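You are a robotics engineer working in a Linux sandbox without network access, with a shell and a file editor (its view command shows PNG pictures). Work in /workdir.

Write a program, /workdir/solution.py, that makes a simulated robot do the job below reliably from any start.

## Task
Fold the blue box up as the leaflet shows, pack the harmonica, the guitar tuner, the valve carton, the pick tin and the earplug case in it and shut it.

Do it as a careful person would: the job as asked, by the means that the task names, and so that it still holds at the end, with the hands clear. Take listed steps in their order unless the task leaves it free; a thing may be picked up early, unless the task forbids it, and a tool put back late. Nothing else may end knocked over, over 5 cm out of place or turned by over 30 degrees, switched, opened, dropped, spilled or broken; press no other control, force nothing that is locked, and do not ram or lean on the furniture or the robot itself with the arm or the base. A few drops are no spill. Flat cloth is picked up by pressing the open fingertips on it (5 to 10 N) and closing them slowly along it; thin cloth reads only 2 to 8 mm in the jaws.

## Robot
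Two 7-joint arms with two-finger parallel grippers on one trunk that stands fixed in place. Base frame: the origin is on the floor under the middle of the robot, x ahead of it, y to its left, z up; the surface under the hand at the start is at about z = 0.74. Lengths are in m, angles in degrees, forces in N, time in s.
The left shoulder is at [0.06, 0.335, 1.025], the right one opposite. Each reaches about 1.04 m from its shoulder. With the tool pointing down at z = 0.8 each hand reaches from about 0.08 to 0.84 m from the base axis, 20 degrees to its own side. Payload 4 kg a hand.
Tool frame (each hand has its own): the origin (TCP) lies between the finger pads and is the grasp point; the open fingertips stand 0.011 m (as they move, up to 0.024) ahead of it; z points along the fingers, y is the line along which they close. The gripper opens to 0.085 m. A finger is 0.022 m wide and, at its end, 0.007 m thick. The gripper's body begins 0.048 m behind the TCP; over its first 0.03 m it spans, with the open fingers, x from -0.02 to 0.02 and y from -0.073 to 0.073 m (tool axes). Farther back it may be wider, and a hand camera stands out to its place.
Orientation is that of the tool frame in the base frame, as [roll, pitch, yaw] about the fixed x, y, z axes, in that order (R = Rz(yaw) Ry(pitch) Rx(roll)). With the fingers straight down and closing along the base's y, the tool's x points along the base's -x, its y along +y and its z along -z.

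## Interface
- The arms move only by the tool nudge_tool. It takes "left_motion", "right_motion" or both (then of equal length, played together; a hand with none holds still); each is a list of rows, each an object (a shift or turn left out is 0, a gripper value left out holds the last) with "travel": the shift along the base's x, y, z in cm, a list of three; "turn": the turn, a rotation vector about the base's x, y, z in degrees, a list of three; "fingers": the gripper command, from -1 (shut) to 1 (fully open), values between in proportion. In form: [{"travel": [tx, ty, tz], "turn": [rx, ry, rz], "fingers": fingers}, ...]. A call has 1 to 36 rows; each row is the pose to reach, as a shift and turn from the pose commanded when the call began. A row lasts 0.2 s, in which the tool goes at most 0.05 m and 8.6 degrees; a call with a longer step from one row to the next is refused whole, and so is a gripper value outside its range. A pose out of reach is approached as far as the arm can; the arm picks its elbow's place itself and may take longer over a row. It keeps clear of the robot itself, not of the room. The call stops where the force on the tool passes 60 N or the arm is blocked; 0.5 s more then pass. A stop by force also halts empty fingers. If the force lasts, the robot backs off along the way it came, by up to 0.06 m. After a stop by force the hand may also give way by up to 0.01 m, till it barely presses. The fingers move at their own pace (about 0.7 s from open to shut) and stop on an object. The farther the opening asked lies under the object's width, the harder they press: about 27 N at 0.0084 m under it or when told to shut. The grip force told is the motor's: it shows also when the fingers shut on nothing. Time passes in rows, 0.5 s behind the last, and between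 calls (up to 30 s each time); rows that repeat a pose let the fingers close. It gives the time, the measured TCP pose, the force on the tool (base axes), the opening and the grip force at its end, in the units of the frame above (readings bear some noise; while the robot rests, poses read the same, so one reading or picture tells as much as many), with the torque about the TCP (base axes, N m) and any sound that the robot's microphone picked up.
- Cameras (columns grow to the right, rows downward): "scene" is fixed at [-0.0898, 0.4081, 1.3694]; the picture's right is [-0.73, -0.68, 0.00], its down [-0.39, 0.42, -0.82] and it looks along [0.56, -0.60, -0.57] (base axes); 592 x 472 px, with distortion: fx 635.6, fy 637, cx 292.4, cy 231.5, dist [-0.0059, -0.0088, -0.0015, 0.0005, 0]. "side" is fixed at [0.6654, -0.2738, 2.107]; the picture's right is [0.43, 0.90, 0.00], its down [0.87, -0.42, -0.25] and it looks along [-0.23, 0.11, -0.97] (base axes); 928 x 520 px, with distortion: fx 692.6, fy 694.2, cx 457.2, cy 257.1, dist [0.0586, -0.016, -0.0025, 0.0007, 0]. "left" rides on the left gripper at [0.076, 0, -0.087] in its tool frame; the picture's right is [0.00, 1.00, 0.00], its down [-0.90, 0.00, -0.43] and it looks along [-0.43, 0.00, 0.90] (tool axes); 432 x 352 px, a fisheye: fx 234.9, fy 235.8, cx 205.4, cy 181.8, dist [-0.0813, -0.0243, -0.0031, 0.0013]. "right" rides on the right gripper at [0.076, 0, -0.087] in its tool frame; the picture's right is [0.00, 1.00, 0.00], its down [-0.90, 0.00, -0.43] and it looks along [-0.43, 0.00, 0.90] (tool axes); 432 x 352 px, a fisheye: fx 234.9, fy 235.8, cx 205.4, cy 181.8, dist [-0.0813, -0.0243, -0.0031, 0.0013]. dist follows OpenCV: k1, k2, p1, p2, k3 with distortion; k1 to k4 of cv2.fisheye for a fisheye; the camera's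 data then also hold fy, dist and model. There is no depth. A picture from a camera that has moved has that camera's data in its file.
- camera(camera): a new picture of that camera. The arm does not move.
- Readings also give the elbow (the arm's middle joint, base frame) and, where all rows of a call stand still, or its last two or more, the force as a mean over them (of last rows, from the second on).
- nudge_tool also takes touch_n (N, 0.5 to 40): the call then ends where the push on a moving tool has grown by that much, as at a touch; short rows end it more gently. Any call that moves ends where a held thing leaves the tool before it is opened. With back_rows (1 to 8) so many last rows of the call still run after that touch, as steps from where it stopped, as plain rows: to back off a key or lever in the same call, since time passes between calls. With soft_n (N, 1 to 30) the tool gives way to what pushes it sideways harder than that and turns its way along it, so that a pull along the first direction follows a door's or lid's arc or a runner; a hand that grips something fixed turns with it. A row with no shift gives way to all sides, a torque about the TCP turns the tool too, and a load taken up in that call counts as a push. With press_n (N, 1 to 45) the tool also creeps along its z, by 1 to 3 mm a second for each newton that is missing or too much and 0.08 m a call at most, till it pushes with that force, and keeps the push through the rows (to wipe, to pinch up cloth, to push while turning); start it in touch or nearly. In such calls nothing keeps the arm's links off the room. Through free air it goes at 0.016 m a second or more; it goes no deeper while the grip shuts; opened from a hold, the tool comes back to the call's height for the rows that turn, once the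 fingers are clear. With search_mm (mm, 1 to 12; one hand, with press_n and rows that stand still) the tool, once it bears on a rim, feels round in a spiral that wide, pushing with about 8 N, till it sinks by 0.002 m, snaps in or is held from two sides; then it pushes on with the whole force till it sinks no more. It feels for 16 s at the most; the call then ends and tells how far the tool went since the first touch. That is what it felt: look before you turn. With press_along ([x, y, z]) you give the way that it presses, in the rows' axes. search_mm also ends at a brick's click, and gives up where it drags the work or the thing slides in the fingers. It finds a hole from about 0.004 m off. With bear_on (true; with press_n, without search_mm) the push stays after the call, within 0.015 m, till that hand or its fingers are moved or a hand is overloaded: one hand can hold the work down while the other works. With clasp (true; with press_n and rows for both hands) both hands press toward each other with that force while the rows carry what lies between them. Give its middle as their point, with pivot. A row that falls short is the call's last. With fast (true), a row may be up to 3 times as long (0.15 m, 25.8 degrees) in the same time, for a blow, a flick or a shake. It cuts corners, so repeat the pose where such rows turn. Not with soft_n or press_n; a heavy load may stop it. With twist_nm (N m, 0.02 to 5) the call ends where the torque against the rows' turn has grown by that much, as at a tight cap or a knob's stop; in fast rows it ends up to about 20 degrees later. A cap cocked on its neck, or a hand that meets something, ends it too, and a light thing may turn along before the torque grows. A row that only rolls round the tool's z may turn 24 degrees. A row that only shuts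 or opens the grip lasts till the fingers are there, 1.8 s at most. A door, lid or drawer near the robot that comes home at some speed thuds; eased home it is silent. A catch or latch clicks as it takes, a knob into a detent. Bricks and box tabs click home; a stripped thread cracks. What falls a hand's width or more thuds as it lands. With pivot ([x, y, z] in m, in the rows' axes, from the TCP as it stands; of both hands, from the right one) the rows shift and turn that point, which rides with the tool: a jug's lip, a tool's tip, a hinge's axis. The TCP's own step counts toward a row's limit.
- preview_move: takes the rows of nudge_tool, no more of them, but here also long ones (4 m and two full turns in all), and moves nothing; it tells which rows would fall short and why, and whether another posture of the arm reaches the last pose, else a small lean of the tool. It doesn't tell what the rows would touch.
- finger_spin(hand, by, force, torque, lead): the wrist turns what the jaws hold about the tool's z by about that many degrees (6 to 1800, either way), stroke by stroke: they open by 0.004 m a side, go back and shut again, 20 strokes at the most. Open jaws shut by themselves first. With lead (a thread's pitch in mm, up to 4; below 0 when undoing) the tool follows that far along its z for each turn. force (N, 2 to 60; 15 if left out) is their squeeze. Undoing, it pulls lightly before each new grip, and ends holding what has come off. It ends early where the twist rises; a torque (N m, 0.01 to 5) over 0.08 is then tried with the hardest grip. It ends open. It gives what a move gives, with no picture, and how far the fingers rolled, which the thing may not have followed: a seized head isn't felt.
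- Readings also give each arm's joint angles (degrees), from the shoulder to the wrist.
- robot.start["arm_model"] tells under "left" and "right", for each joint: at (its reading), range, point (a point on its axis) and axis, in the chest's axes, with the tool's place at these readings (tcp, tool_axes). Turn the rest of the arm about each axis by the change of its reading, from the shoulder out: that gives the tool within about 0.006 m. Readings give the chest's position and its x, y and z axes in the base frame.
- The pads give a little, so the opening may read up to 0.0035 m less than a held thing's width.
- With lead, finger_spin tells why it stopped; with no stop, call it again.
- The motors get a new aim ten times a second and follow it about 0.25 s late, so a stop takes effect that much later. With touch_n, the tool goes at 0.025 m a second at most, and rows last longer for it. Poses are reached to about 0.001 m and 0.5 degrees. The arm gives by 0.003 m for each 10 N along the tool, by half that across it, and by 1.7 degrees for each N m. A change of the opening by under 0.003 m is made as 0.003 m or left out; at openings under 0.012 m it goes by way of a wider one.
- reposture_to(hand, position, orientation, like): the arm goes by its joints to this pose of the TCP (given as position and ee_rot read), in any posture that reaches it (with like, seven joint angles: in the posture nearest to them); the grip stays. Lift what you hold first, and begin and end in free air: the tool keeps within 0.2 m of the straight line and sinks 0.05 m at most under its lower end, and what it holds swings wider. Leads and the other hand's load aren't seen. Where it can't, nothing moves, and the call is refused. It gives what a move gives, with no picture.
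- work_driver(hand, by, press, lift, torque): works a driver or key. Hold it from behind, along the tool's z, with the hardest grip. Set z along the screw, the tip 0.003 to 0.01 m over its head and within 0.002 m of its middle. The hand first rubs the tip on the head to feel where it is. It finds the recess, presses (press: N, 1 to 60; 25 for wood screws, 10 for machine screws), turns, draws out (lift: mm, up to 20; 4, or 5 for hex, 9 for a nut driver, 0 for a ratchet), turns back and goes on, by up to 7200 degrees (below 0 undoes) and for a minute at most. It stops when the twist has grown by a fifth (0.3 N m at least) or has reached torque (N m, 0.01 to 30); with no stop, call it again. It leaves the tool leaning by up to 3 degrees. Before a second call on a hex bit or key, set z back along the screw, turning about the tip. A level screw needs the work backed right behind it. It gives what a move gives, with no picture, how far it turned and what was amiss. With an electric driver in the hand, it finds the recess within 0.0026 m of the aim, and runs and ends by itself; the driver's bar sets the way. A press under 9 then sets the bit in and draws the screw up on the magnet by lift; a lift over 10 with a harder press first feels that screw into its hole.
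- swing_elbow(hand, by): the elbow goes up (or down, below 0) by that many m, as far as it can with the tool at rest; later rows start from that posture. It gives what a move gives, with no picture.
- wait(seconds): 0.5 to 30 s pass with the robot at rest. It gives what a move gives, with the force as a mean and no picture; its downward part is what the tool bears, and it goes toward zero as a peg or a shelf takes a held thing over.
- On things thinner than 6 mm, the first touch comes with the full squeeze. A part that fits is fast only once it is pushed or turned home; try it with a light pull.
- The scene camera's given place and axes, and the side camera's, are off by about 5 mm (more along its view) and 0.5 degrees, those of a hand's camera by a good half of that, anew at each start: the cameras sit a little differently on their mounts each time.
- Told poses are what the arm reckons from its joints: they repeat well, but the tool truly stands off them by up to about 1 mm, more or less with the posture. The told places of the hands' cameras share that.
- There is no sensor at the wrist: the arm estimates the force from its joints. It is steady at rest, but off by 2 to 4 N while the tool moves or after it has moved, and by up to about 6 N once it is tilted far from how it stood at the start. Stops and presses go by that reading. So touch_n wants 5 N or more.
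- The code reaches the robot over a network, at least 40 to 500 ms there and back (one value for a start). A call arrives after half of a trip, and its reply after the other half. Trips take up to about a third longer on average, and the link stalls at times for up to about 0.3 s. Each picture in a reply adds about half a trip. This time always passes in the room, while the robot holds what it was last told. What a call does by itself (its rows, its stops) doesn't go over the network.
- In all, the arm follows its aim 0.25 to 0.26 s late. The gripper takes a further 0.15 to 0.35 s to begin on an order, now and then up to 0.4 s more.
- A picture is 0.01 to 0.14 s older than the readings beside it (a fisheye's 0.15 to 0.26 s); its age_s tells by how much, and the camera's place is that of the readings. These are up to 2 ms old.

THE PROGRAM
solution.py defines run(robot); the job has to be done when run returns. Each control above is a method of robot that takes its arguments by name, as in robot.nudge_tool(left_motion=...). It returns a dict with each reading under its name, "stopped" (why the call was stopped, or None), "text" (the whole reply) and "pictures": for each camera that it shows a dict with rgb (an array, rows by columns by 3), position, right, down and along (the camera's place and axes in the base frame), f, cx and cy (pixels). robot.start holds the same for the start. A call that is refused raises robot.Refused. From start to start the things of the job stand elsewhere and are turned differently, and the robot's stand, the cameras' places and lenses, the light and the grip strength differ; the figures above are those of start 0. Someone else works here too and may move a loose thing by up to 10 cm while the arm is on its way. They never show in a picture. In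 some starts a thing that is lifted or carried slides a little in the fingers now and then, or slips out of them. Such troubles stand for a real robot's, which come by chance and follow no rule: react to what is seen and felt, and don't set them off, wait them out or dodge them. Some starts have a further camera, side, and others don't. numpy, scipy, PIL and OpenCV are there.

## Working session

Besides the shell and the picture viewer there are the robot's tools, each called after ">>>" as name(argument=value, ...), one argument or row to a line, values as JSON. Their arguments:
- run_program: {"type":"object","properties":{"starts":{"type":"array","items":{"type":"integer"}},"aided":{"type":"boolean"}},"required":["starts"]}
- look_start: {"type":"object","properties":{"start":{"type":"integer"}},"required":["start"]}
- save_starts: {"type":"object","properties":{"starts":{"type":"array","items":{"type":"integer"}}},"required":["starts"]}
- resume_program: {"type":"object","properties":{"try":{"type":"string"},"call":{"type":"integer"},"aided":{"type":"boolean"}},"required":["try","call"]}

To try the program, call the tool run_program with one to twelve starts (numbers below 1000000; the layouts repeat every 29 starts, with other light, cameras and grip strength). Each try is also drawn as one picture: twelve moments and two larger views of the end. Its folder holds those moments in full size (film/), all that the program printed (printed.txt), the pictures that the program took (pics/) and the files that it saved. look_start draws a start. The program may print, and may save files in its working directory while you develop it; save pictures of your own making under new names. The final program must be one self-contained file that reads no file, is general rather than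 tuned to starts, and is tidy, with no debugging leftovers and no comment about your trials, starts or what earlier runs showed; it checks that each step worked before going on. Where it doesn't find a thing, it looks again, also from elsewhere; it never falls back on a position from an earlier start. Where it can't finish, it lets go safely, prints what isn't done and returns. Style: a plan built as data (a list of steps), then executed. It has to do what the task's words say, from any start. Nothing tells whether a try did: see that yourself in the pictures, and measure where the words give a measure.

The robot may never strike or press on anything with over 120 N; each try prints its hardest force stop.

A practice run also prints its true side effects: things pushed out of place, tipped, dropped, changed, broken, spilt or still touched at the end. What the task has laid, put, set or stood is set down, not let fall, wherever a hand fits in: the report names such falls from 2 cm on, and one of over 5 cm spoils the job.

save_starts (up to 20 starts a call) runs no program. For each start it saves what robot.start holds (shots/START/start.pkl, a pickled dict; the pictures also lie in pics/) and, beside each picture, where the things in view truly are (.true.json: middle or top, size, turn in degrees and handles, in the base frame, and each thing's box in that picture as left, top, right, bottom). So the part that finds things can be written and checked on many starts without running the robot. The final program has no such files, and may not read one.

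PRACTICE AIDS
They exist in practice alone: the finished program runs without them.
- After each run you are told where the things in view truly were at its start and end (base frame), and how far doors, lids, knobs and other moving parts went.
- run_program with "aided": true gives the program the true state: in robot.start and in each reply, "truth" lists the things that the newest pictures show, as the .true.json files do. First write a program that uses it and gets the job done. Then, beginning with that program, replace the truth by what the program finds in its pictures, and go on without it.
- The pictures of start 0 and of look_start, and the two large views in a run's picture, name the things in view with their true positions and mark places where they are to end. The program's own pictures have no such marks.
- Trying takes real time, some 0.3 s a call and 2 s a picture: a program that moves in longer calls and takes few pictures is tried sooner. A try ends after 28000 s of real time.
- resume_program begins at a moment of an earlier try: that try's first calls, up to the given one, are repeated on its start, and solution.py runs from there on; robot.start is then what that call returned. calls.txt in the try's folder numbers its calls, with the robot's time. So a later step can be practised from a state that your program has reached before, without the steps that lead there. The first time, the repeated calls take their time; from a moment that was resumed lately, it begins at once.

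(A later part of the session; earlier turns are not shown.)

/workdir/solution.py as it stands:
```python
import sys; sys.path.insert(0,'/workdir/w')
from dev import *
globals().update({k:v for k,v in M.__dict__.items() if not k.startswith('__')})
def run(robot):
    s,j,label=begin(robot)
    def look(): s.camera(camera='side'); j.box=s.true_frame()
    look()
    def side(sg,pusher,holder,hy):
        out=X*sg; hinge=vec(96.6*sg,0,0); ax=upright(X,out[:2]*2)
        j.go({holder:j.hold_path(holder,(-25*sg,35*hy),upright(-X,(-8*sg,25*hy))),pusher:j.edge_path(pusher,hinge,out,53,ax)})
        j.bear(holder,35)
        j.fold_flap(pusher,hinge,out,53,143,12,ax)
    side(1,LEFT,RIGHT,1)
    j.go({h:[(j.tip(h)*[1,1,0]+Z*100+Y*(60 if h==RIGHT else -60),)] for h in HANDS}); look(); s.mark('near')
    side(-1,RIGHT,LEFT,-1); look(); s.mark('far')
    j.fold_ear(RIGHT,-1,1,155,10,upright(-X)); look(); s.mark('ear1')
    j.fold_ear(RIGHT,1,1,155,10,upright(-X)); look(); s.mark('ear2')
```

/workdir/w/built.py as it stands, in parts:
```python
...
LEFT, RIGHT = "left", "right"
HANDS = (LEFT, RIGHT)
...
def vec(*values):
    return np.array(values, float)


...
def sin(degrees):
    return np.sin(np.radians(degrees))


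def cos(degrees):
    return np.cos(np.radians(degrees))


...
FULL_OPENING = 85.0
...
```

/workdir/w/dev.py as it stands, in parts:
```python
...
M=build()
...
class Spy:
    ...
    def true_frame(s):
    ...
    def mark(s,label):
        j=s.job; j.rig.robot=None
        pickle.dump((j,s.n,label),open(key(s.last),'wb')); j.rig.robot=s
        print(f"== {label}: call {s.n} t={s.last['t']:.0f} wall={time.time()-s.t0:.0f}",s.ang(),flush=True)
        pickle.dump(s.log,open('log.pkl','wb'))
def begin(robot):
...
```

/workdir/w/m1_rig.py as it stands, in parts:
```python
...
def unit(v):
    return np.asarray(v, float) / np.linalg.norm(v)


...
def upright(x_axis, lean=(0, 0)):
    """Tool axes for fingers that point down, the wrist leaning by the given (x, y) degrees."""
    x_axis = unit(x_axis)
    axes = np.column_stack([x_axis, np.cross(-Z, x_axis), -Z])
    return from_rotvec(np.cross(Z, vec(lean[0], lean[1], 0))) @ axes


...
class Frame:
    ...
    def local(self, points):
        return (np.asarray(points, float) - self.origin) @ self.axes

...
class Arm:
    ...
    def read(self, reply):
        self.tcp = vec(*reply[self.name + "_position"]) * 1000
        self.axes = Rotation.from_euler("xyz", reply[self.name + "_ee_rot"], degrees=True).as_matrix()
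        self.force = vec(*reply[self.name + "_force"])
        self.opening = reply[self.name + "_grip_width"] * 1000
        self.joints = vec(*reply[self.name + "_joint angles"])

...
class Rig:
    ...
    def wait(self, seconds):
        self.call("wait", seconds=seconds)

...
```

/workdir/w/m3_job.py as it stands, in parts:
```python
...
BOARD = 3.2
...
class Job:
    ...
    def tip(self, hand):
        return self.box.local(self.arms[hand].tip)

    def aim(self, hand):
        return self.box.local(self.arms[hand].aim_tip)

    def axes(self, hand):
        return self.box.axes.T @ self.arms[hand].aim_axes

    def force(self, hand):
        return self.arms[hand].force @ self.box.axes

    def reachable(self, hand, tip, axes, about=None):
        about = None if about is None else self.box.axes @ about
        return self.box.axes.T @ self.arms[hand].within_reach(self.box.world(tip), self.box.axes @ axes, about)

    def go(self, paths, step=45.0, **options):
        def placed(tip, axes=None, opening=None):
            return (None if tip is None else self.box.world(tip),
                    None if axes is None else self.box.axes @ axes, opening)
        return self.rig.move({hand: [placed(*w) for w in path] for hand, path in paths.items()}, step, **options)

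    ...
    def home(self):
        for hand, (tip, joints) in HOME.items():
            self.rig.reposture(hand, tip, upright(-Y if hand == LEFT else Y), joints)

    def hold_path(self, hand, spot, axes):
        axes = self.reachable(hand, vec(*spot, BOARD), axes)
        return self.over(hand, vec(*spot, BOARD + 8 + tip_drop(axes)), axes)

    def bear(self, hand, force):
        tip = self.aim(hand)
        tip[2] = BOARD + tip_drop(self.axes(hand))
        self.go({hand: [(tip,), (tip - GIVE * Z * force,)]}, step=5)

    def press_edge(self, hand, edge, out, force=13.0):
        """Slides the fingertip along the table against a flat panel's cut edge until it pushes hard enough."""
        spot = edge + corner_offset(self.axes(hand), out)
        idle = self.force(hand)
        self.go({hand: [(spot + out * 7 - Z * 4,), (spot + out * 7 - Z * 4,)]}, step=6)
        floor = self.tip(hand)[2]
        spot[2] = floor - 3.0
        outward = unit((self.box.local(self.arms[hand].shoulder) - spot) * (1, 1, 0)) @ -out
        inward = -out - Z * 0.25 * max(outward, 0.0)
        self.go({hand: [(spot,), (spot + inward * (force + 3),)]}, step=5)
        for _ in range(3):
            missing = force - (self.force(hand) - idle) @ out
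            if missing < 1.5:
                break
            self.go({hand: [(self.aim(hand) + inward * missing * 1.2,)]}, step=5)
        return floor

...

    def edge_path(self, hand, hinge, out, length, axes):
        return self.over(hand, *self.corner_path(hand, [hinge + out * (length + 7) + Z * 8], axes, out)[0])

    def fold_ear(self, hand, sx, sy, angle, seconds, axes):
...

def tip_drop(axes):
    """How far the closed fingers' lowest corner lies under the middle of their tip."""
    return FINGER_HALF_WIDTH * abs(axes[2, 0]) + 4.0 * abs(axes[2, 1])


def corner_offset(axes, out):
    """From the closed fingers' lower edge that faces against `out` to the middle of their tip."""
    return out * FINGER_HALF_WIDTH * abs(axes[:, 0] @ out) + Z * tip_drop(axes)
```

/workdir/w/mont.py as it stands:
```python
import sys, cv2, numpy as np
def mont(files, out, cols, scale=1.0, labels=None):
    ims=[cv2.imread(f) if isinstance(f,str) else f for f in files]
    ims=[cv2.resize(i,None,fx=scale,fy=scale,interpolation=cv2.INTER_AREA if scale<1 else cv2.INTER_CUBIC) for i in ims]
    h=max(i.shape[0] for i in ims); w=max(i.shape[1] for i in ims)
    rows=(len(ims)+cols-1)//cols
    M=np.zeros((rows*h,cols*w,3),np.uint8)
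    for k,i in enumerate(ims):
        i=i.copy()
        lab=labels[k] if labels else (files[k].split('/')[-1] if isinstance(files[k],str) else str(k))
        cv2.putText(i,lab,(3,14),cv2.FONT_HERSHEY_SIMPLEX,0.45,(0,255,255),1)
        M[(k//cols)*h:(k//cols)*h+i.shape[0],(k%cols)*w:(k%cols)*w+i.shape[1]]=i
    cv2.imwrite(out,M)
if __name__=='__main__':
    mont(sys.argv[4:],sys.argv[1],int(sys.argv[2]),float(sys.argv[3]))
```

>>> resume_program(
  try="014_start1",
  call=12,
  aided=true,
)

```text
start 1: the program ran to its end; ended at 150 s after 31 calls; force stops 0; side effects: spares box is still touched; picture: runs/017_start1/film.png
truly, at the start (base frame, m): blue box middle [0.434, -0.176, 0.741], turned -176.0 degrees; harmonica middle [0.406, 0.305, 0.749], turned 7.0 degrees; blue box inside top [0.434, -0.178, 0.743], turned -176.0 degrees; guitar tuner middle [0.484, 0.14, 0.748], turned -130.0 degrees; valve carton middle [0.27, 0.057, 0.752], turned -149.0 degrees; pick tin middle [0.391, 0.123, 0.749], turned -12.0 degrees; earplug case middle [0.267, 0.257, 0.749], turned -154.0 degrees; orange t-shirt middle [0.615, 0.445, 0.778], its own corners (two of the hem, then the upper outer ends) [[0.603, 0.426, 0.745], [0.612, 0.477, 0.746], [0.585, 0.533, 0.745], [0.676, 0.395, 0.745]], the middle of its top edge [0.608, 0.47, 0.813], 18% lying open; card tray middle [0.615, 0.455, 0.762], turned -90.0 degrees; blue box front wall middle [0.426, -0.068, 0.741], turned to -0.0 degrees (shut 90.0, open 0.0); blue box wall top middle [0.424, -0.038, 0.741], turned to -0.0 degrees (shut 90.0, open 0.0); folded orange t-shirt middle [0.363, 0.49, 0.771], turned -89.0 degrees; blue box inner wall middle [0.422, -0.009, 0.741], turned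 to -0.0 degrees (shut 90.0, open 0.0); blue box left front ear middle [0.549, -0.06, 0.741], turned to -0.0 degrees (shut 90.0, open 0.0); blue box left side middle [0.557, -0.167, 0.741], turned to 0.0 degrees (shut 90.0, open 0.0); folded orange t-shirt middle [0.373, 0.495, 0.75], turned -91.0 degrees
truly, at the end (base frame, m): blue box middle [0.439, -0.183, 0.741], turned -178.0 degrees; harmonica middle [0.406, 0.305, 0.749], turned 7.0 degrees; blue box inside top [0.439, -0.185, 0.743], turned -178.0 degrees; guitar tuner middle [0.484, 0.14, 0.748], turned -130.0 degrees; valve carton middle [0.27, 0.057, 0.752], turned -149.0 degrees; pick tin middle [0.391, 0.123, 0.749], turned -12.0 degrees; earplug case middle [0.267, 0.257, 0.749], turned -154.0 degrees; blue box front wall middle [0.435, -0.075, 0.742], turned to 0.0 degrees (shut 90.0, open 0.0); blue box wall top middle [0.433, -0.045, 0.742], turned to -0.0 degrees (shut 90.0, open 0.0); blue box right side middle [0.316, -0.189, 0.744], turned to 5.4 degrees (shut 90.0, open 0.0); blue box right back ear middle [0.321, -0.296, 0.744], turned to 0.1 degrees (shut 90.0, open 0.0); blue box right front ear middle [0.312, -0.081, 0.744], turned to -0.0 degrees (shut 90.0, open 0.0); blue box back wall middle [0.444, -0.292, 0.741], turned to 0.0 degrees (shut 90.0, open 0.0); blue box inner wall middle [0.432, -0.016, 0.742], turned to -0.0 degrees (shut 90.0, open 0.0); blue box right lid wing middle [0.336, -0.403, 0.742], turned to 0.0 degrees (shut 90.0, open 0.0); blue box left side middle [0.561, -0.178, 0.749], turned to 15.5 degrees (shut 90.0, open 0.0)
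truly, parts that move: blue box front wall turns from 90 (shut) to 0 (open) degrees: -0 at the start, -0 to 0.2 on the way, 0 at the end; blue box wall top turns from 90 (shut) to 0 (open) degrees: -0 at the start, -0 to -0 on the way, -0 at the end; blue box inner wall turns from 90 (shut) to 0 (open) degrees: -0 at the start, -0 to -0 on the way, -0 at the end; blue box left front ear turns from 90 (shut) to 0 (open) degrees: -0 at the start, -0 to -0 on the way, 0 at the end; blue box left side turns from 90 (shut) to 0 (open) degrees: 0 at the start, 0 to 15.5 on the way, 15.5 at the end; blue box back wall turns from 90 (shut) to 0 (open) degrees: 0 at the start, 0 to 0.2 on the way, 0 at the end; blue box right front ear turns from 90 (shut) to 0 (open) degrees: -0 at the start, -0 to -0 on the way, -0 at the end; blue box right side turns from 90 (shut) to 0 (open) degrees: 0.1 at the start, -0 to 5.4 on the way, 5.4 at the end
resumed after near
14  L[168.3   0.2   7.9] F[1 1 0] R[-24.3  35.1  14.1] F[ 2 -2 -2] box[ 0.4 -0.4]0 
15  R[-24.   34.8   4. ] F[ 9  2 31] box[ 0.4 -0.4]0 
16  L[168.6   0.3  -0.7] F[ 1 -1  4] box[ 0.4 -0.4]0 
17  L[156.6   1.5  -1.2] F[12 -1  7] box[-2.6 -0.2]0 
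18  L[155.1   1.6  -1. ] F[14 -2  8] box[-3.6 -0.2]0 
19  L[112.4   0.5  41.7] F[-1  1  1] box[-6.7 -1. ]-1 rs=5
20  L[72.6 -0.4 25.8] F[0 0 0] box[-6.7 -1. ]-1 rs=5
21  box[-6.7 -1. ]-1 rs=5
22  L[128.7   0.   63.9] F[-1  0  0] box[-6.7 -1. ]-1 rs=5
23  L[128.8 -59.9 100. ] F[0 1 0] R[-29.8  94.7  99.6] F[ 1 -3 -1] box[-4.5  1.9]-1 rs=5
== near: call 24 t=76 wall=36 rs=5
25  L[ 25.6 -34.4  14.7] F[-1  1 -1] R[-166.9   -0.9    8.5] F[-1 -3  2] box[-0.4 -0.4]-0 rs=5
26  L[ 25.  -33.9   3.2] F[ 4 -6 21] box[-0.4  0.6]-0 rs=5
27  R[-166.7   -0.3   -0.3] F[ 2 -2  6] box[-0.4  0.6]-0 rs=5
28  R[-156.8    2.5   -0.4] F[-16  -3   5] box[3.7 2.4]-0 rs=5
29  R[-111.6   -0.1   42.1] F[-1 -2  2] box[5.7 2.3]-1 ls=16 rs=5
30  R[-72.5  -0.1  26.8] F[ 1 -3 -1] box[5.7 2.3]-1 ls=16 rs=5
31  box[4.8 3.3]-1 ls=16 rs=5
32  R[-127.    -1.    63.6] F[ 1 -2  1] box[4.8 3.3]-1 ls=16 rs=5
== far: call 33 t=108 wall=73 ls=16 rs=5
34  R[-130.7  115.7   21.7] F[ 0 -3  1] box[-0.4  0.2]-0 ls=16 rs=5
35  R[-66.5  49.9  22.5] F[ 1 -2  0] box[-0.4  0.2]-0 ls=16 rs=5
36  box[-1.4  0.3]-0 ls=16 rs=5
37  R[-66.4 105.6  77.8] F[ 1 -2 -2] box[-1.4  0.3]-0 ls=16 rs=5
== ear1: call 38 t=131 wall=99 ls=16 rs=5
39  R[130.3 116.4  22.3] F[ 1 -1 -1] box[-0.4 -0.2]-0 ls=16 rs=5
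40  R[66.6 50.1 21.8] F[-1 -1 -1] box[-0.4 -0.2]-0 ls=16 rs=5
41  box[-0.4 -0.2]-0 ls=16 rs=5
42  R[ 67.8 105.8  76.9] F[ 1 -3  0] box[-0.4 -0.2]-0 ls=16 rs=5
== ear2: call 43 t=150 wall=127 ls=16 rs=5
```

```bash
cd /workdir/w; python3 - <<'E'
s=open('m3_job.py').read()
a=s.index('    def press_edge'); b=s.index('    def edge_path')
s=s[:a]+'''    def press_edge(self, hand, edge, out, force):
        """Slides the fingertip along the table against a panel's cut edge until it pushes hard enough.

        Returns how far the aim then lies from the spot where the edge was first met.
        """
        spot = edge + corner_offset(self.axes(hand), out)
        self.go({hand: [(spot + out * 7 + Z * 3,)]}, step=15)
        idle = self.force(hand)
        self.go({hand: [(spot + out * 7 - Z * 4,)]}, step=4)
        spot[2] = self.tip(hand)[2]
        outward = unit((self.box.local(self.arms[hand].shoulder) - spot) * (1, 1, 0)) @ -out
        inward = -out - Z * 0.25 * max(outward, 0.0)
        self.go({hand: [(spot - Z * 3,), (spot - Z * 3 + inward * (force + 3),)]}, step=5)
        for _ in range(3):
            missing = force - (self.force(hand) - idle) @ out
            if missing < 2.0:
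                break
            self.go({hand: [(self.aim(hand) + inward * missing * 1.2,)]}, step=5)
        return self.aim(hand) + Z * 3 - edge - corner_offset(self.axes(hand), out)

    def lift_edge(self, hand, hinge, out, length, axes):
        """Raises a flat panel to 60 degrees by friction on its cut edge.

        The first, short lift sets the crease, so that in the second the finger stands well under the edge.
        """
        edge = hinge + out * length
        strain = self.press_edge(hand, edge, out, 14.0)
        arc = [hinge + out * length * cos(a) + Z * length * sin(a) + strain for a in (4, 8, 12, 16, 20, 24, 28, 32)]
        self.go({hand: self.corner_path(hand, arc, axes, out)}, step=4.5)
        self.go({hand: [(self.tip(hand) + out * 16,)]})
        strain = self.press_edge(hand, edge, out, 8.0)
        return [hinge + out * length * cos(a) + Z * length * (sin(a) - sin(10))
                + strain * np.interp(a, (25, 60), (1, 0.4)) for a in (15, 22, 30, 40, 50, 60)]

    def corner_path(self, hand, points, axes, out):
        """Waypoints that carry the fingers' leading lower edge through the points."""
        path = []
        for point in points:
            tool = self.reachable(hand, point, axes, about=out)
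            path.append((point + corner_offset(tool, out), tool))
        return path

    def fold_flap(self, hand, hinge, out, length, angle, seconds, axes):
        lift = self.lift_edge(hand, hinge, out, length, axes)
        radius = length - 12
        over = [hinge + Z * BOARD / 2 + radius * (out * cos(a) + Z * sin(a))
                + (BOARD / 2 - 3.5) * (out * sin(a) - Z * cos(a)) for a in np.linspace(90, angle, 6)]
        self.go({hand: self.corner_path(hand, lift, axes, out)}, step=7)
        self.go({hand: self.corner_path(hand, over, axes, out)}, step=10)
        self.rig.wait(seconds)
        self.go({hand: self.corner_path(hand, over[-2::-2] + [hinge + out * 20 + Z * (length + 10)], axes, out)}, step=20)

'''+s[b:]
open('m3_job.py','w').write(s)
E
sed -i 's/j.bear(holder,35)/j.bear(holder,40)/' ../solution.py
```

```text
(no output)
```

>>> resume_program(
  try="014_start1",
  call=12,
  aided=true,
)

```text
start 1: the program ran to its end; ended at 167 s after 44 calls; force stops 0; side effects: spares box is still touched; picture: runs/018_start1/film.png
truly, at the start (base frame, m): blue box middle [0.434, -0.176, 0.741], turned -176.0 degrees; harmonica middle [0.406, 0.305, 0.749], turned 7.0 degrees; blue box inside top [0.434, -0.178, 0.743], turned -176.0 degrees; guitar tuner middle [0.484, 0.14, 0.748], turned -130.0 degrees; valve carton middle [0.27, 0.057, 0.752], turned -149.0 degrees; pick tin middle [0.391, 0.123, 0.749], turned -12.0 degrees; earplug case middle [0.267, 0.257, 0.749], turned -154.0 degrees; orange t-shirt middle [0.615, 0.445, 0.778], its own corners (two of the hem, then the upper outer ends) [[0.603, 0.426, 0.745], [0.612, 0.477, 0.746], [0.585, 0.533, 0.745], [0.676, 0.395, 0.745]], the middle of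 its top edge [0.608, 0.47, 0.813], 18% lying open; card tray middle [0.615, 0.455, 0.762], turned -90.0 degrees; blue box front wall middle [0.426, -0.068, 0.741], turned to -0.0 degrees (shut 90.0, open 0.0); blue box wall top middle [0.424, -0.038, 0.741], turned to -0.0 degrees (shut 90.0, open 0.0); folded orange t-shirt middle [0.363, 0.49, 0.771], turned -89.0 degrees; blue box inner wall middle [0.422, -0.009, 0.741], turned to -0.0 degrees (shut 90.0, open 0.0); blue box left front ear middle [0.549, -0.06, 0.741], turned to -0.0 degrees (shut 90.0, open 0.0); blue box left side middle [0.557, -0.167, 0.741], turned to 0.0 degrees (shut 90.0, open 0.0); folded orange t-shirt middle [0.373, 0.495, 0.75], turned -91.0 degrees
truly, at the end (base frame, m): blue box middle [0.437, -0.184, 0.741], turned -177.0 degrees; harmonica middle [0.406, 0.305, 0.749], turned 7.0 degrees; blue box inside top [0.437, -0.185, 0.743], turned -177.0 degrees; guitar tuner middle [0.484, 0.14, 0.748], turned -130.0 degrees; valve carton middle [0.27, 0.057, 0.752], turned -149.0 degrees; pick tin middle [0.391, 0.123, 0.749], turned -12.0 degrees; earplug case middle [0.267, 0.257, 0.749], turned -154.0 degrees; blue box right back ear middle [0.366, -0.266, 0.774], turned to 88.2 degrees (shut 90.0, open 0.0); blue box front wall middle [0.432, -0.075, 0.742], turned to 0.1 degrees (shut 90.0, open 0.0); blue box right side middle [0.334, -0.188, 0.767], turned to 76.0 degrees (shut 90.0, open 0.0); blue box right front ear middle [0.329, -0.081, 0.767], turned to -1.2 degrees (shut 90.0, open 0.0); blue box wall top middle [0.431, -0.046, 0.742], turned to -0.0 degrees (shut 90.0, open 0.0); blue box back wall middle [0.442, -0.292, 0.741], turned to 0.0 degrees (shut 90.0, open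 0.0); blue box inner wall middle [0.43, -0.016, 0.742], turned to -0.0 degrees (shut 90.0, open 0.0); blue box left side middle [0.54, -0.179, 0.767], turned to 77.1 degrees (shut 90.0, open 0.0); blue box left front ear middle [0.535, -0.072, 0.767], turned to -1.3 degrees (shut 90.0, open 0.0)
truly, parts that move: blue box front wall turns from 90 (shut) to 0 (open) degrees: -0 at the start, -0 to 0.2 on the way, 0.1 at the end; blue box wall top turns from 90 (shut) to 0 (open) degrees: -0 at the start, -0 to -0 on the way, -0 at the end; blue box inner wall turns from 90 (shut) to 0 (open) degrees: -0 at the start, -0 to -0 on the way, -0 at the end; blue box left front ear turns from 90 (shut) to 0 (open) degrees: -0 at the start, -1.7 to -0 on the way, -1.3 at the end; blue box left side turns from 90 (shut) to 0 (open) degrees: 0 at the start, 0 to 135.2 on the way, 77.1 at the end; blue box back wall turns from 90 (shut) to 0 (open) degrees: 0 at the start, 0 to 0.1 on the way, 0 at the end; blue box right front ear turns from 90 (shut) to 0 (open) degrees: -0 at the start, -1.6 to -0 on the way, -1.2 at the end; blue box right side turns from 90 (shut) to 0 (open) degrees: 0.1 at the start, -0 to 135.1 on the way, 76 at the end
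rs=9
22  L[168.5   0.3  -0.7] F[-1 -1  6] box[-4.7 -1.1]-1 rs=9
23  L[153.6   1.   -0.8] F[5 1 6] box[-4.7 -1.1]-1 rs=9
24  L[153.3   1.1  -0.8] F[9 0 7] box[-4.7 -1.1]-1 rs=9
25  L[132.5   0.4  34.9] F[ 2  2 -2] box[-5.7 -1. ]-1 rs=55
26  L[75.3  1.5 28.2] F[2 1 5] box[-5.7 -1. ]-1 rbe=-1 rfe=-1 rs=135
27  box[-5.7 -1. ]-1 rbe=-2 rfe=-2 rs=135
28  L[128.3   0.4  64.4] F[0 0 0] box[-5.7 -1. ]-1 rbe=-1 rfe=-1 rs=80
29  L[129.1 -59.7 100.1] F[0 1 1] R[-29.5  94.3  99.9] F[ 2 -3  0] box[-2.5  1.8]-1 rbe=-1 rfe=-1 rs=80
== near: call 30 t=84 wall=49 rbe=-1 rfe=-1 rs=80
31  L[ 25.  -34.7  14.6] F[0 1 0] R[-167.2   -0.3    8.6] F[ 1 -3  0] box[ 0.4 -0. ]-0 rfe=-1 rs=80
32  L[ 24.7 -34.1   3.4] F[ 5 -8 25] box[-0.6  0. ]-0 rfe=-1 rs=80
33  R[-166.7   -0.6    3.3] F[ 0 -3  1] box[-0.6  0. ]-0 rfe=-1 rs=80
34  R[-166.7   -0.3   -0.3] F[2 0 4] box[-0.5  1. ]-0 rfe=-1 rs=80
35  R[-155.7    2.3   -0.3] F[-17  -1   4] box[4.6 2.7]-0 rfe=-1 rs=80
36  R[-144.8    3.1   29.2] F[-16   2   4] box[6.6 2.6]-0 ls=34 rfe=-1 rs=80
37  R[-160.7    3.2   29.5] F[ 0 -1 -1] box[6.6 2.6]-0 ls=11 rfe=-1 rs=80
38  R[-168.1    0.3    3.2] F[ 2 -1  2] box[6.6 2.6]-0 ls=11 rfe=-1 rs=80
39  R[-167.8    0.    -0. ] F[ 4 -1  6] box[6.6 3.6]-0 ls=11 rfe=-1 rs=80
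40  R[-153.    -0.6   -0.5] F[-3 -4  6] box[6.6 3.6]-0 ls=11 rfe=-1 rs=80
41  R[-152.8   -0.6   -0.6] F[-9 -4  6] box[6.6 3.6]-0 ls=11 rfe=-1 rs=80
42  R[-129.1    0.1   35.3] F[-4 -3  0] box[6.6 3.6]-0 ls=58 rfe=-1 rs=80
43  R[-75.3  -0.9  28.4] F[-2 -2  5] box[6.6 3.6]-0 lbe=-1 lfe=-1 ls=135 rfe=-1 rs=80
44  box[6.6 3.6]-1 lbe=-2 lfe=-2 ls=135 rfe=-1 rs=80
45  R[-127.4   -0.1   63.9] F[ 0 -3  1] box[5.6 3.7]-1 lbe=-1 lfe=-1 ls=80 rfe=-1 rs=80
== far: call 46 t=124 wall=97 lbe=-1 lfe=-1 ls=80 rfe=-1 rs=80
47  R[-130.9  116.3   22.2] F[ 0 -1 -1] box[-0.4 -0.2]1 lbe=-1 ls=80 rfe=-1 rs=80
48  R[-67.3  49.8  22.4] F[ 1 -3  1] box[-0.4 -0.2]1 lbe=148 lfe=-1 ls=78 rfe=-1 rs=80
49  box[-0.4  0.8]1 lbe=147 lfe=-1 ls=78 rfe=-1 rs=80
50  R[-67.  105.3  76.7] F[ 0 -2 -1] box[-0.4  0.8]1 lbe=88 lfe=-1 ls=77 rfe=-1 rs=80
== ear1: call 51 t=147 wall=126 lbe=88 lfe=-1 ls=77 rfe=-1 rs=80
52  R[131.5 116.4  21.5] F[ 1  0 -1] box[-0.6  0.4]0 ls=77 rbe=-1 rfe=-1 rs=80
53  R[67.  49.8 22.1] F[-2 -2  1] box[-0.6  0.4]0 lfe=-1 ls=77 rbe=148 rfe=-1 rs=77
54  box[-0.6  0.4]0 lfe=-1 ls=77 rbe=148 rfe=-1 rs=76
55  R[ 67.5 105.6  77.3] F[-1 -2  0] box[-0.6  0.4]0 lfe=-1 ls=77 rbe=88 rfe=-1 rs=76
== ear2: call 56 t=166 wall=147 lfe=-1 ls=77 rbe=88 rfe=-1 rs=76
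```

```bash
cd /workdir/w; python3 - <<'E'
s=open('m3_job.py').read()
s=s.replace('''    def lift_edge(self, hand, hinge, out, length, axes):''','''    def lift_edge(self, hand, hinge, out, length, axes, first=32):''')
s=s.replace("for a in (4, 8, 12, 16, 20, 24, 28, 32)]","for a in range(4, first + 1, 4)]")
s=s.replace('''

def tip_drop''','''
    def raise_front(self, hand, axes, seconds=8):
        lift = self.lift_edge(hand, vec(0, -138, 0), -Y, 53.6, axes, first=48)
        self.go({hand: self.corner_path(hand, lift, axes, -Y)}, step=7)
        for part in (((6, 74), (14, 82)), ((30, 85), (50, 85)), ((70, 85), (88, 88)), ((88, 105), (88, 125))):
            curl = [on_inner_wall(wall, roll, 38, -3) for wall, roll in part]
            self.go({hand: self.corner_path(hand, curl, axes, -Y)}, step=9)
        self.rig.wait(seconds)
        back = [on_inner_wall(wall, roll, 38, 0) for wall, roll in ((85, 100), (70, 85), (52, 68), (45, 50))]
        self.go({hand: self.corner_path(hand, back, axes, -Y)}, step=15)

    def jaws(self, outer, inner, x_axis):
        across = inner - outer
        return ((outer + inner) / 2, upright(x_axis, (0, -np.degrees(np.arctan2(across[2], across[1])))),
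                np.linalg.norm(across))

    def roll_front(self, hand, x_axis):
        wide = FULL_OPENING * vec(0, cos(45), sin(45))
        start = vec(0, -128, 22)
        self.go({hand: self.over(hand, *self.jaws(start, start + wide, x_axis), height=130)})
        up = [vec(0, -81.6 - 38 * cos(a), 1.6 + 38 * sin(a)) for a in (45, 60, 75, 93)]
        self.go({hand: [self.jaws(o, o + wide, x_axis) for o in up]}, step=10)
        for outer_z, roll in ((40, 70), (40, 90), (38, 120), (32, 145), (26, 165)):
            self.go({hand: [self.jaws(vec(0, -81, outer_z), on_inner_wall(90, roll, 35, 0), x_axis)]}, step=8)
        self.go({hand: [(vec(0, -77, 24), upright(x_axis), 0.0)] * 4}, step=8)


def on_inner_wall(wall, roll, radius, clear):
    """A point off the inner wall's outer face, for given angles of the front wall and the roll."""
    def along(angle):
        return Z * sin(angle) - Y * cos(angle)
    return (vec(0, -81.6, BOARD / 2) + 53 * along(wall) + 6.8 * along(wall + roll / 2) + radius * along(wall + roll)
            + (BOARD / 2 + clear) * along(wall + roll - 90))


def tip_drop''')
open('m3_job.py','w').write(s)
E
cat > ../solution.py <<'E'
import sys; sys.path.insert(0,'/workdir/w')
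from dev import *
globals().update({k:v for k,v in M.__dict__.items() if not k.startswith('__')})
def run(robot):
    s,j,label=begin(robot)
    def look(): s.camera(camera='side'); j.box=s.true_frame()
    s.verbose=False
    j.go({h:[(j.tip(h)*[1,1,0]+Z*110+Y*(60 if h==RIGHT else -60),)] for h in HANDS}); look()
    j.go({RIGHT:j.hold_path(RIGHT,(0,30),upright(-X,(0,25)))}); j.bear(RIGHT,40)
    j.fold_ear(LEFT,-1,-1,152,10,upright(-X)); look()
    j.fold_ear(LEFT,1,-1,152,10,upright(-X)); look(); s.mark('ears')
    s.verbose=True
    ax=upright(Y,(0,-2))
    j.go({LEFT:j.edge_path(LEFT,vec(0,-138,0),-Y,53.6,ax)}); s.camera(camera='side'); s.camera(camera='scene'); s.camera(camera='left')
    j.raise_front(LEFT,ax); look(); s.camera(camera='scene'); s.mark('front')
E
```

```text
(no output)
```

>>> resume_program(
  try="018_start1",
  call=56,
  aided=true,
)

```text
start 1: the program ran to its end; ended at 249 s after 35 calls; force stops 0; side effects: spares box is still touched; picture: runs/019_start1/film.png
truly, at the start (base frame, m): blue box middle [0.434, -0.176, 0.741], turned -176.0 degrees; harmonica middle [0.406, 0.305, 0.749], turned 7.0 degrees; blue box inside top [0.434, -0.178, 0.743], turned -176.0 degrees; guitar tuner middle [0.484, 0.14, 0.748], turned -130.0 degrees; valve carton middle [0.27, 0.057, 0.752], turned -149.0 degrees; pick tin middle [0.391, 0.123, 0.749], turned -12.0 degrees; earplug case middle [0.267, 0.257, 0.749], turned -154.0 degrees; orange t-shirt middle [0.615, 0.445, 0.778], its own corners (two of the hem, then the upper outer ends) [[0.603, 0.426, 0.745], [0.612, 0.477, 0.746], [0.585, 0.533, 0.745], [0.676, 0.395, 0.745]], the middle of its top edge [0.608, 0.47, 0.813], 18% lying open; card tray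 middle [0.615, 0.455, 0.762], turned -90.0 degrees; blue box front wall middle [0.426, -0.068, 0.741], turned to -0.0 degrees (shut 90.0, open 0.0); blue box wall top middle [0.424, -0.038, 0.741], turned to -0.0 degrees (shut 90.0, open 0.0); folded orange t-shirt middle [0.363, 0.49, 0.771], turned -89.0 degrees; blue box inner wall middle [0.422, -0.009, 0.741], turned to -0.0 degrees (shut 90.0, open 0.0); blue box left front ear middle [0.549, -0.06, 0.741], turned to -0.0 degrees (shut 90.0, open 0.0); blue box left side middle [0.557, -0.167, 0.741], turned to 0.0 degrees (shut 90.0, open 0.0); folded orange t-shirt middle [0.373, 0.495, 0.75], turned -91.0 degrees
truly, at the end (base frame, m): blue box middle [0.439, -0.181, 0.741], turned -178.0 degrees; harmonica middle [0.406, 0.305, 0.749], turned 7.0 degrees; blue box inside top [0.439, -0.183, 0.743], turned -178.0 degrees; guitar tuner middle [0.484, 0.14, 0.748], turned -130.0 degrees; valve carton middle [0.27, 0.057, 0.752], turned -149.0 degrees; pick tin middle [0.391, 0.123, 0.749], turned -12.0 degrees; earplug case middle [0.267, 0.257, 0.749], turned -154.0 degrees; blue box inner wall middle [0.435, -0.073, 0.812], turned to 60.9 degrees (shut 90.0, open 0.0); blue box wall top middle [0.434, -0.064, 0.786], turned to 1.5 degrees (shut 90.0, open 0.0); blue box back wall middle [0.444, -0.289, 0.742], turned to 0.3 degrees (shut 90.0, open 0.0); blue box left back ear middle [0.514, -0.258, 0.772], turned to 87.3 degrees (shut 90.0, open 0.0); blue box right back ear middle [0.371, -0.263, 0.772], turned to 88.1 degrees (shut 90.0, open 0.0); blue box front wall middle [0.435, -0.083, 0.762], turned to 51.4 degrees (shut 90.0, open 0.0); blue box left side middle [0.54, -0.177, 0.768], turned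 to 80.7 degrees (shut 90.0, open 0.0); blue box right side middle [0.338, -0.185, 0.768], turned to 80.6 degrees (shut 90.0, open 0.0); blue box right front ear middle [0.364, -0.104, 0.772], turned to 86.5 degrees (shut 90.0, open 0.0)
truly, parts that move: blue box front wall turns from 90 (shut) to 0 (open) degrees: -0 at the start, -0.2 to 90.9 on the way, 51.4 at the end; blue box wall top turns from 90 (shut) to 0 (open) degrees: -0 at the start, -0 to 13.7 on the way, 1.5 at the end; blue box inner wall turns from 90 (shut) to 0 (open) degrees: -0 at the start, -0 to 109 on the way, 60.9 at the end; blue box left front ear turns from 90 (shut) to 0 (open) degrees: -0 at the start, -1.7 to 145 on the way, 90.9 at the end; blue box left side turns from 90 (shut) to 0 (open) degrees: 0 at the start, 0 to 135.2 on the way, 80.7 at the end; blue box back wall turns from 90 (shut) to 0 (open) degrees: 0 at the start, 0 to 0.3 on the way, 0.3 at the end; blue box right front ear turns from 90 (shut) to 0 (open) degrees: -0 at the start, -1.6 to 146.4 on the way, 86.5 at the end; blue box right side turns from 90 (shut) to 0 (open) degrees: 0.1 at the start, -0 to 135.1 on the way, 80.6 at the end
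resumed after ear2
== ears: call 70 t=210 wall=68 lbe=87 ls=77 rbe=88 rfe=86 rs=76
71  L[  -0.1 -209.6    8.5] F[0 1 0] box[-0.  -0.2]-0 lbe=87 lfe=86 ls=77 rbe=88 rs=76
75  L[   0.  -209.4    3.3] F[1 0 0] box[-0.  -0.2]-0 lbe=87 lfe=86 ls=77 rbe=88 rs=76
76  L[  -0.5 -209.7   -0.7] F[1 0 7] box[-0.  -0.2]-0 lbe=87 lfe=86 ls=77 rbe=88 rs=76
77  L[  -1.7 -203.3   -1. ] F[  3 -25  14] box[0.  0.8]-0 lbe=87 lfe=86 ls=77 rbe=88 rs=76
78  L[  -2.2 -173.    46.1] F[  2 -10  15] box[-0.9  1.8]-0 iw=58 lbe=87 lfe=86 ls=77 rbe=88 rs=76 wt=7
79  L[  -2.2 -188.5   46.3] F[-2  0  0] box[-0.9  1.8]-0 iw=26 lbe=87 lfe=86 ls=77 rbe=88 rs=76
80  L[  -0.1 -208.9    2.9] F[1 0 1] box[-0.9  1.8]-0 iw=26 lbe=87 lfe=86 ls=77 rbe=88 rs=76
81  L[  -0.2 -209.4   -0.7] F[ 2 -2  7] box[-0.9  1.8]-0 iw=26 lbe=87 lfe=86 ls=77 rbe=88 rs=76
82  L[  -0.7 -196.6   -0.7] F[-1 -8  9] box[-0.9  1.8]-0 iw=26 lbe=87 ls=77 rbe=88 rfe=86 rs=76
83  L[  -0.3 -170.4   37.2] F[ 0 -1  0] box[-0.9  1.8]-0 fw=11 iw=46 lbe=87 ls=77 rbe=88 rfe=86 rs=76 wt=8
84  L[   0.4 -143.5   58.8] F[ 0 -3  2] box[-0.9  1.8]-0 fw=28 iw=53 lbe=87 ls=77 rbe=88 rfe=86 rs=76 wt=11
85  L[  0.2 -97.6  77.5] F[-1 -1  4] box[-0.9  1.8]-0 fw=64 iw=55 lbe=87 lfe=86 ls=77 rbe=88 rfe=86 wt=12
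86  L[ -1.4 -52.   67.3] F[ 0 -6  8] box[-0.9  1.8]-0 fw=91 iw=70 lbe=87 lfe=92 ls=77 rbe=88 rfe=92 wt=9
87  L[ -1.2 -50.6  60.3] F[ 3 -4 33] box[-0.9  1.8]-0 fw=91 iw=83 lbe=87 lfe=92 ls=78 rbe=88 rfe=92 wt=9
88  box[-0.9  1.8]-0 fw=90 iw=109 lbe=87 lfe=91 ls=83 rbe=88 rfe=91 wt=14
89  L[   0.6 -130.    83.8] F[ 1  1 -1] box[-0.9  1.8]-0 fw=51 iw=61 lbe=87 ls=81 rbe=88 rfe=86 rs=81 wt=2
== front: call 91 t=249 wall=133 fw=51 iw=61 lbe=87 ls=81 rbe=88 rfe=86 rs=81 wt=2
```

```bash
cd /workdir; cat > solution.py <<'E'
import sys; sys.path.insert(0,'/workdir/w')
from dev import *
globals().update({k:v for k,v in M.__dict__.items() if not k.startswith('__')})
def run(robot):
    s,j,label=begin(robot)
    def look(): s.camera(camera='side'); j.box=s.true_frame()
    look(); s.camera(camera='right')
    j.roll_front(LEFT,-X)
    j.go({LEFT:[(None,None,40)]*3+[(j.tip(LEFT)+Z*70,)]}); look(); s.camera(camera='left'); s.camera(camera='right'); s.mark('roll')
E
```

```text
(no output)
```

>>> resume_program(
  try="019_start1",
  call=91,
  aided=true,
)

```text
start 1: the program ran to its end; ended at 270 s after 14 calls; force stops 0; side effects: spares box is still touched; picture: runs/020_start1/film.png
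truly, at the start (base frame, m): blue box middle [0.434, -0.176, 0.741], turned -176.0 degrees; harmonica middle [0.406, 0.305, 0.749], turned 7.0 degrees; blue box inside top [0.434, -0.178, 0.743], turned -176.0 degrees; guitar tuner middle [0.484, 0.14, 0.748], turned -130.0 degrees; valve carton middle [0.27, 0.057, 0.752], turned -149.0 degrees; pick tin middle [0.391, 0.123, 0.749], turned -12.0 degrees; earplug case middle [0.267, 0.257, 0.749], turned -154.0 degrees; orange t-shirt middle [0.615, 0.445, 0.778], its own corners (two of the hem, then the upper outer ends) [[0.603, 0.426, 0.745], [0.612, 0.477, 0.746], [0.585, 0.533, 0.745], [0.676, 0.395, 0.745]], the middle of its top edge [0.608, 0.47, 0.813], 18% lying open; card tray middle [0.615, 0.455, 0.762], turned -90.0 degrees; blue box front wall middle [0.426, -0.068, 0.741], turned to -0.0 degrees (shut 90.0, open 0.0); blue box wall top middle [0.424, -0.038, 0.741], turned to -0.0 degrees (shut 90.0, open 0.0); folded orange t-shirt middle [0.363, 0.49, 0.771], turned -89.0 degrees; blue box inner wall middle [0.422, -0.009, 0.741], turned to -0.0 degrees (shut 90.0, open 0.0); blue box left front ear middle [0.549, -0.06, 0.741], turned to -0.0 degrees (shut 90.0, open 0.0); blue box left side middle [0.557, -0.167, 0.741], turned to 0.0 degrees (shut 90.0, open 0.0); folded orange t-shirt middle [0.373, 0.495, 0.75], turned -91.0 degrees
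truly, at the end (base frame, m): blue box middle [0.44, -0.181, 0.741], turned -178.0 degrees; harmonica middle [0.406, 0.305, 0.749], turned 7.0 degrees; blue box inside top [0.44, -0.183, 0.743], turned -178.0 degrees; guitar tuner middle [0.484, 0.14, 0.748], turned -130.0 degrees; valve carton middle [0.27, 0.057, 0.752], turned -149.0 degrees; pick tin middle [0.391, 0.123, 0.749], turned -12.0 degrees; earplug case middle [0.267, 0.257, 0.749], turned -154.0 degrees; blue box inner wall middle [0.435, -0.078, 0.81], turned to 68.0 degrees (shut 90.0, open 0.0); blue box back wall middle [0.444, -0.289, 0.742], turned to 0.4 degrees (shut 90.0, open 0.0); blue box left back ear middle [0.515, -0.257, 0.772], turned to 87.3 degrees (shut 90.0, open 0.0); blue box right back ear middle [0.371, -0.263, 0.772], turned to 88.1 degrees (shut 90.0, open 0.0); blue box wall top middle [0.435, -0.065, 0.786], turned to 5.0 degrees (shut 90.0, open 0.0); blue box left side middle [0.54, -0.177, 0.768], turned to 80.7 degrees (shut 90.0, open 0.0); blue box right side middle [0.339, -0.185, 0.768], turned to 80.6 degrees (shut 90.0, open 0.0); blue box front wall middle [0.435, -0.083, 0.763], turned to 52.1 degrees (shut 90.0, open 0.0); blue box left front ear middle [0.508, -0.098, 0.772], turned to 86.1 degrees (shut 90.0, open 0.0)
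truly, parts that move: blue box front wall turns from 90 (shut) to 0 (open) degrees: -0 at the start, -0.2 to 92.2 on the way, 52.1 at the end; blue box wall top turns from 90 (shut) to 0 (open) degrees: -0 at the start, -0 to 17.5 on the way, 5 at the end; blue box inner wall turns from 90 (shut) to 0 (open) degrees: -0 at the start, -0 to 121.6 on the way, 68 at the end; blue box left front ear turns from 90 (shut) to 0 (open) degrees: -0 at the start, -1.3 to 145 on the way, 86.1 at the end; blue box left side turns from 90 (shut) to 0 (open) degrees: 0 at the start, 0 to 84.8 on the way, 80.7 at the end; blue box right back ear turns from 90 (shut) to 0 (open) degrees: 88.2 at the start, 88.1 to 88.2 on the way, 88.1 at the end; blue box right side turns from 90 (shut) to 0 (open) degrees: 76 at the start, 76 to 80.6 on the way, 80.6 at the end; blue box right front ear turns from 90 (shut) to 0 (open) degrees: -1.2 at the start, -1.2 to 146.4 on the way, 89.6 at the end
resumed after front
94  L[  0.3 -98.   52.1] F[ 1  0 -1] w85.3 box[ 0.4 -0.2]-0 fw=51 iw=61 lbe=87 lfe=86 ls=81 rbe=88 rfe=86 wt=2
95  L[  0.4 -51.7  69.5] F[ 3 -4  1] w85.3 box[ 0.4 -0.2]-0 fw=90 iw=61 lbe=87 lfe=90 ls=80 rbe=88 rfe=90 wt=1
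96  L[ -0.1 -64.8  55.4] F[ 3 -2  1] w43.3 box[ 0.4 -0.2]-0 fw=92 iw=69 lbe=87 lfe=102 ls=80 rbe=88 rfe=102 wt=2
97  L[  0.9 -62.6  50.1] F[ 2 -4 -1] w43.3 box[ 0.4 -0.2]-0 fw=92 iw=85 lbe=87 lfe=99 ls=80 rbe=88 rfe=99 wt=5
98  L[  0.6 -62.6  51.8] F[ 5 -7 18] w38.9 box[ 0.4 -0.2]-0 fw=92 iw=93 lbe=87 lfe=97 ls=80 rbe=88 rfe=97 wt=6
99  L[  0.7 -64.   53. ] F[ 7 -7 33] w35.7 box[ 0.4 -0.2]-0 fw=91 iw=99 lbe=87 lfe=96 ls=81 rbe=88 rfe=96 wt=6
100  L[ -0.9 -70.9  42.9] F[ 3 -8 27] w28.8 box[ 0.4 -0.2]-0 fw=90 iw=118 lbe=87 lfe=91 ls=84 rbe=88 rfe=91 wt=15
101  L[ -1.7 -72.7  39.4] F[ 2 -2 21] w22.1 box[-0.6 -0.2]-0 fw=90 iw=122 lbe=87 lfe=90 ls=85 rbe=88 rfe=90 wt=18
102  L[ -1.4 -72.6 109.7] F[1 0 0] w40.3 box[-0.6 -0.2]-0 fw=52 iw=68 lbe=87 lfe=86 ls=81 rbe=88 rs=81 wt=5
== roll: call 105 t=269 wall=29 fw=52 iw=68 lbe=87 lfe=86 ls=81 rbe=88 rs=81 wt=5
```

```bash
cd /workdir; ls runs/020_start1/pics runs/019_start1/pics; python3 w/mont.py w/a.png 2 1.7 runs/020_start1/pics/*_right.png runs/020_start1/pics/*_left.png
```

```text
runs/019_start1/pics:
077_side.json
077_side.png
079_side.json
079_side.png
088_side.json
088_side.png
094_side.json
094_side.png
096_side.json
096_side.png
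097_scene.json
097_scene.png
098_left.json
098_left.png
116_side.json
116_side.png
117_scene.json
117_scene.png

runs/020_start1/pics:
120_scene.json
120_scene.png
121_side.json
121_side.png
122_right.json
122_right.png
133_side.json
133_side.png
134_left.json
134_left.png
135_right.json
135_right.png
```

View /workdir/w/a.png

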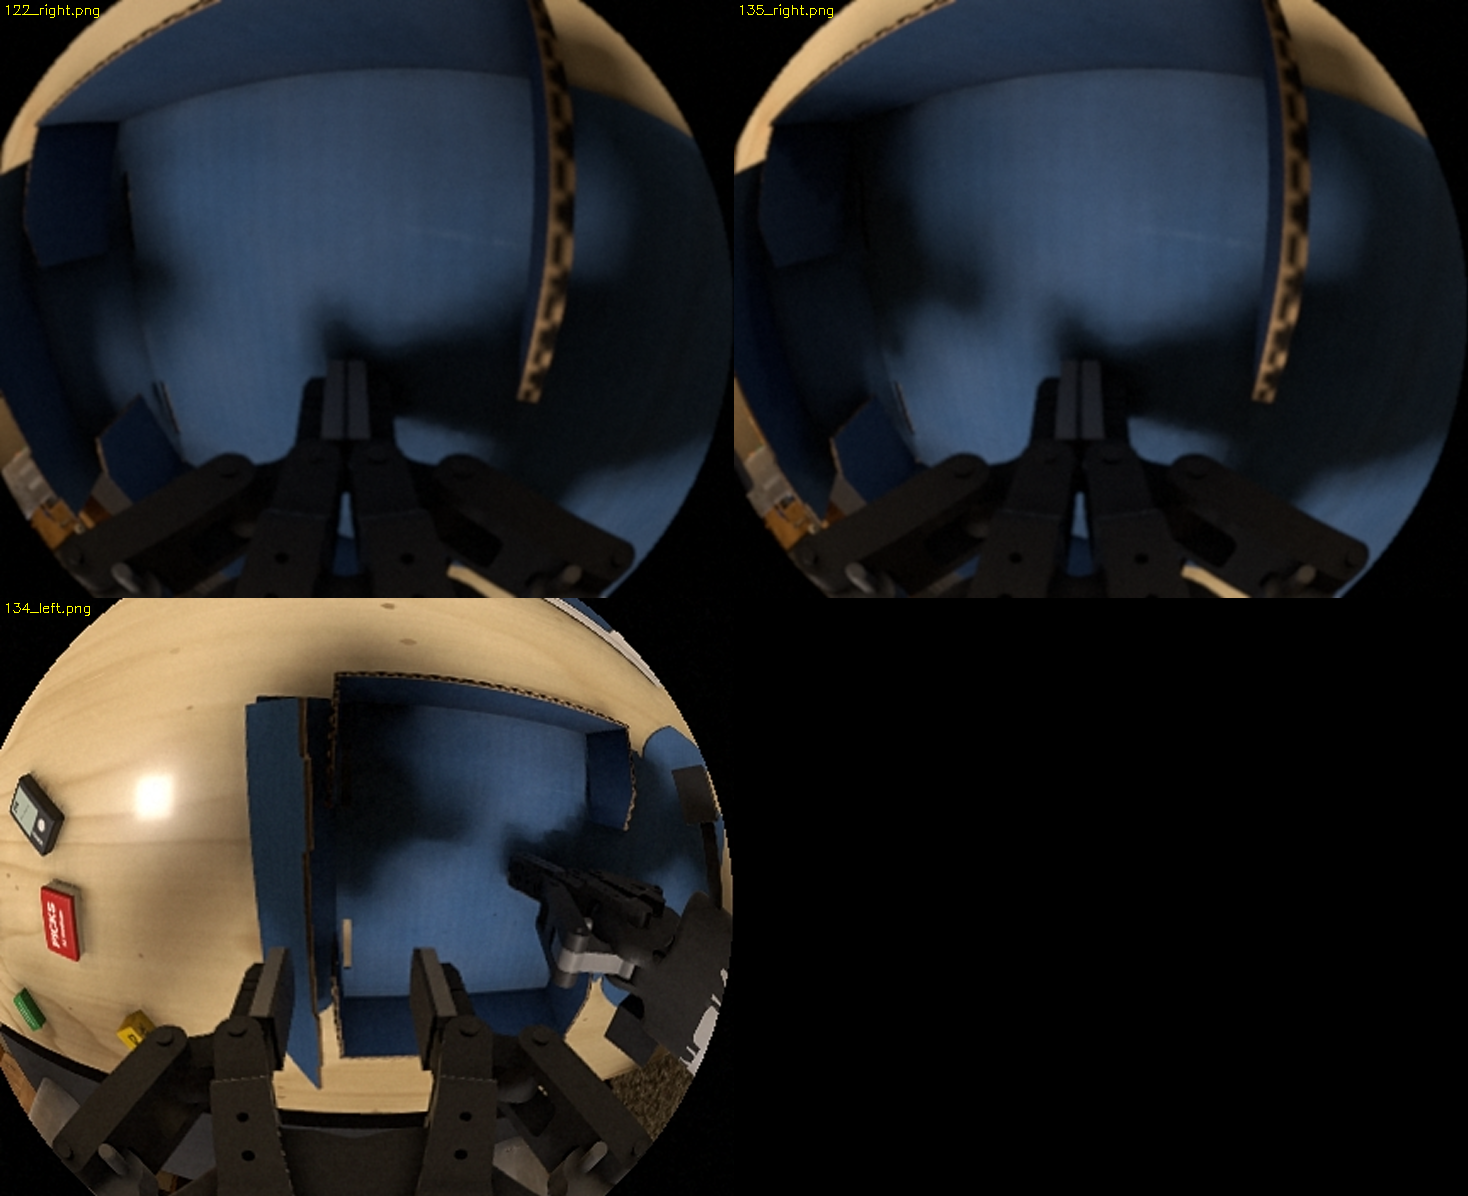

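```bash
cd /workdir/w; python3 - <<'E'
s=open('m3_job.py').read()
s=s.replace("inward * (force + 3),)]","inward * (0.6 * force + 2),)]").replace("inward * missing * 1.2","inward * missing * 0.9").replace("for _ in range(3):\n            missing","for _ in range(4):\n            missing")
a=s.index('    def raise_front'); b=s.index('    def jaws')
s=s[:a]+'''    def raise_front(self, hand, axes, seconds=8):
        lift = self.lift_edge(hand, vec(0, -140, 0), -Y, 52, axes, first=36)[:4]
        self.go({hand: self.corner_path(hand, lift, axes, -Y)}, step=7)
        for part in (((-160, 50), (-135, 58)), ((-108, 64), (-80, 69)), ((-68, 66),), ((-60, 56),), ((-58, 41),)):
            self.go({hand: self.corner_path(hand, [vec(0, *p) for p in part], axes, -Y)}, step=9)
        self.rig.wait(seconds)
        back = [vec(0, *p) for p in ((-66, 60), (-80, 72), (-108, 72), (-135, 72))]
        self.go({hand: self.corner_path(hand, back, axes, -Y)}, step=15)

'''+s[b:]
open('m3_job.py','w').write(s)
E
cat > ../solution.py <<'E'
import sys; sys.path.insert(0,'/workdir/w')
from dev import *
globals().update({k:v for k,v in M.__dict__.items() if not k.startswith('__')})
def run(robot):
    s,j,label=begin(robot)
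    def look(): s.camera(camera='side'); j.box=s.true_frame()
    def clear(): j.go({h:[(j.tip(h)*[1,1,0]+Z*110,),(j.tip(h)*[1,1,0]+Z*110+Y*(60 if h==RIGHT else -60),)] for h in HANDS}); look()
    s.verbose=False
    if label is None:
        j.box=s.true_frame(); j.home()
    def side(sg,pusher,holder,hy):
        out=X*sg; hinge=vec(96.6*sg,0,0); ax=upright(X,out[:2]*2)
        j.go({holder:j.hold_path(holder,(-25*sg,35*hy),upright(-X,(-8*sg,25*hy))),pusher:j.edge_path(pusher,hinge,out,53,ax)})
        j.bear(holder,40)
        j.fold_flap(pusher,hinge,out,53,153,25,ax)
    side(1,LEFT,RIGHT,1); clear(); s.mark('near')
    side(-1,RIGHT,LEFT,-1); look(); s.mark('far')
    j.fold_ear(RIGHT,-1,1,152,8,upright(-X)); look()
    j.fold_ear(RIGHT,1,1,152,8,upright(-X)); look(); s.mark('ear2'); clear()
    j.go({RIGHT:j.hold_path(RIGHT,(0,30),upright(-X,(0,25)))}); j.bear(RIGHT,40)
    j.fold_ear(LEFT,-1,-1,152,8,upright(-X)); look()
    j.fold_ear(LEFT,1,-1,152,8,upright(-X)); look(); s.mark('ears')
    s.verbose=True
    ax=upright(Y,(0,-2))
    j.go({LEFT:j.edge_path(LEFT,vec(0,-140,0),-Y,52,ax)}); s.camera(camera='side'); s.camera(camera='scene'); s.camera(camera='left')
    j.raise_front(LEFT,ax); look(); s.camera(camera='scene'); s.mark('front')
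    j.roll_front(LEFT,-X)
    j.go({LEFT:[(None,None,40)]*3+[(j.tip(LEFT)+Z*70,)]}); look(); s.camera(camera='left'); s.mark('roll')
E
```

```text
(no output)
```

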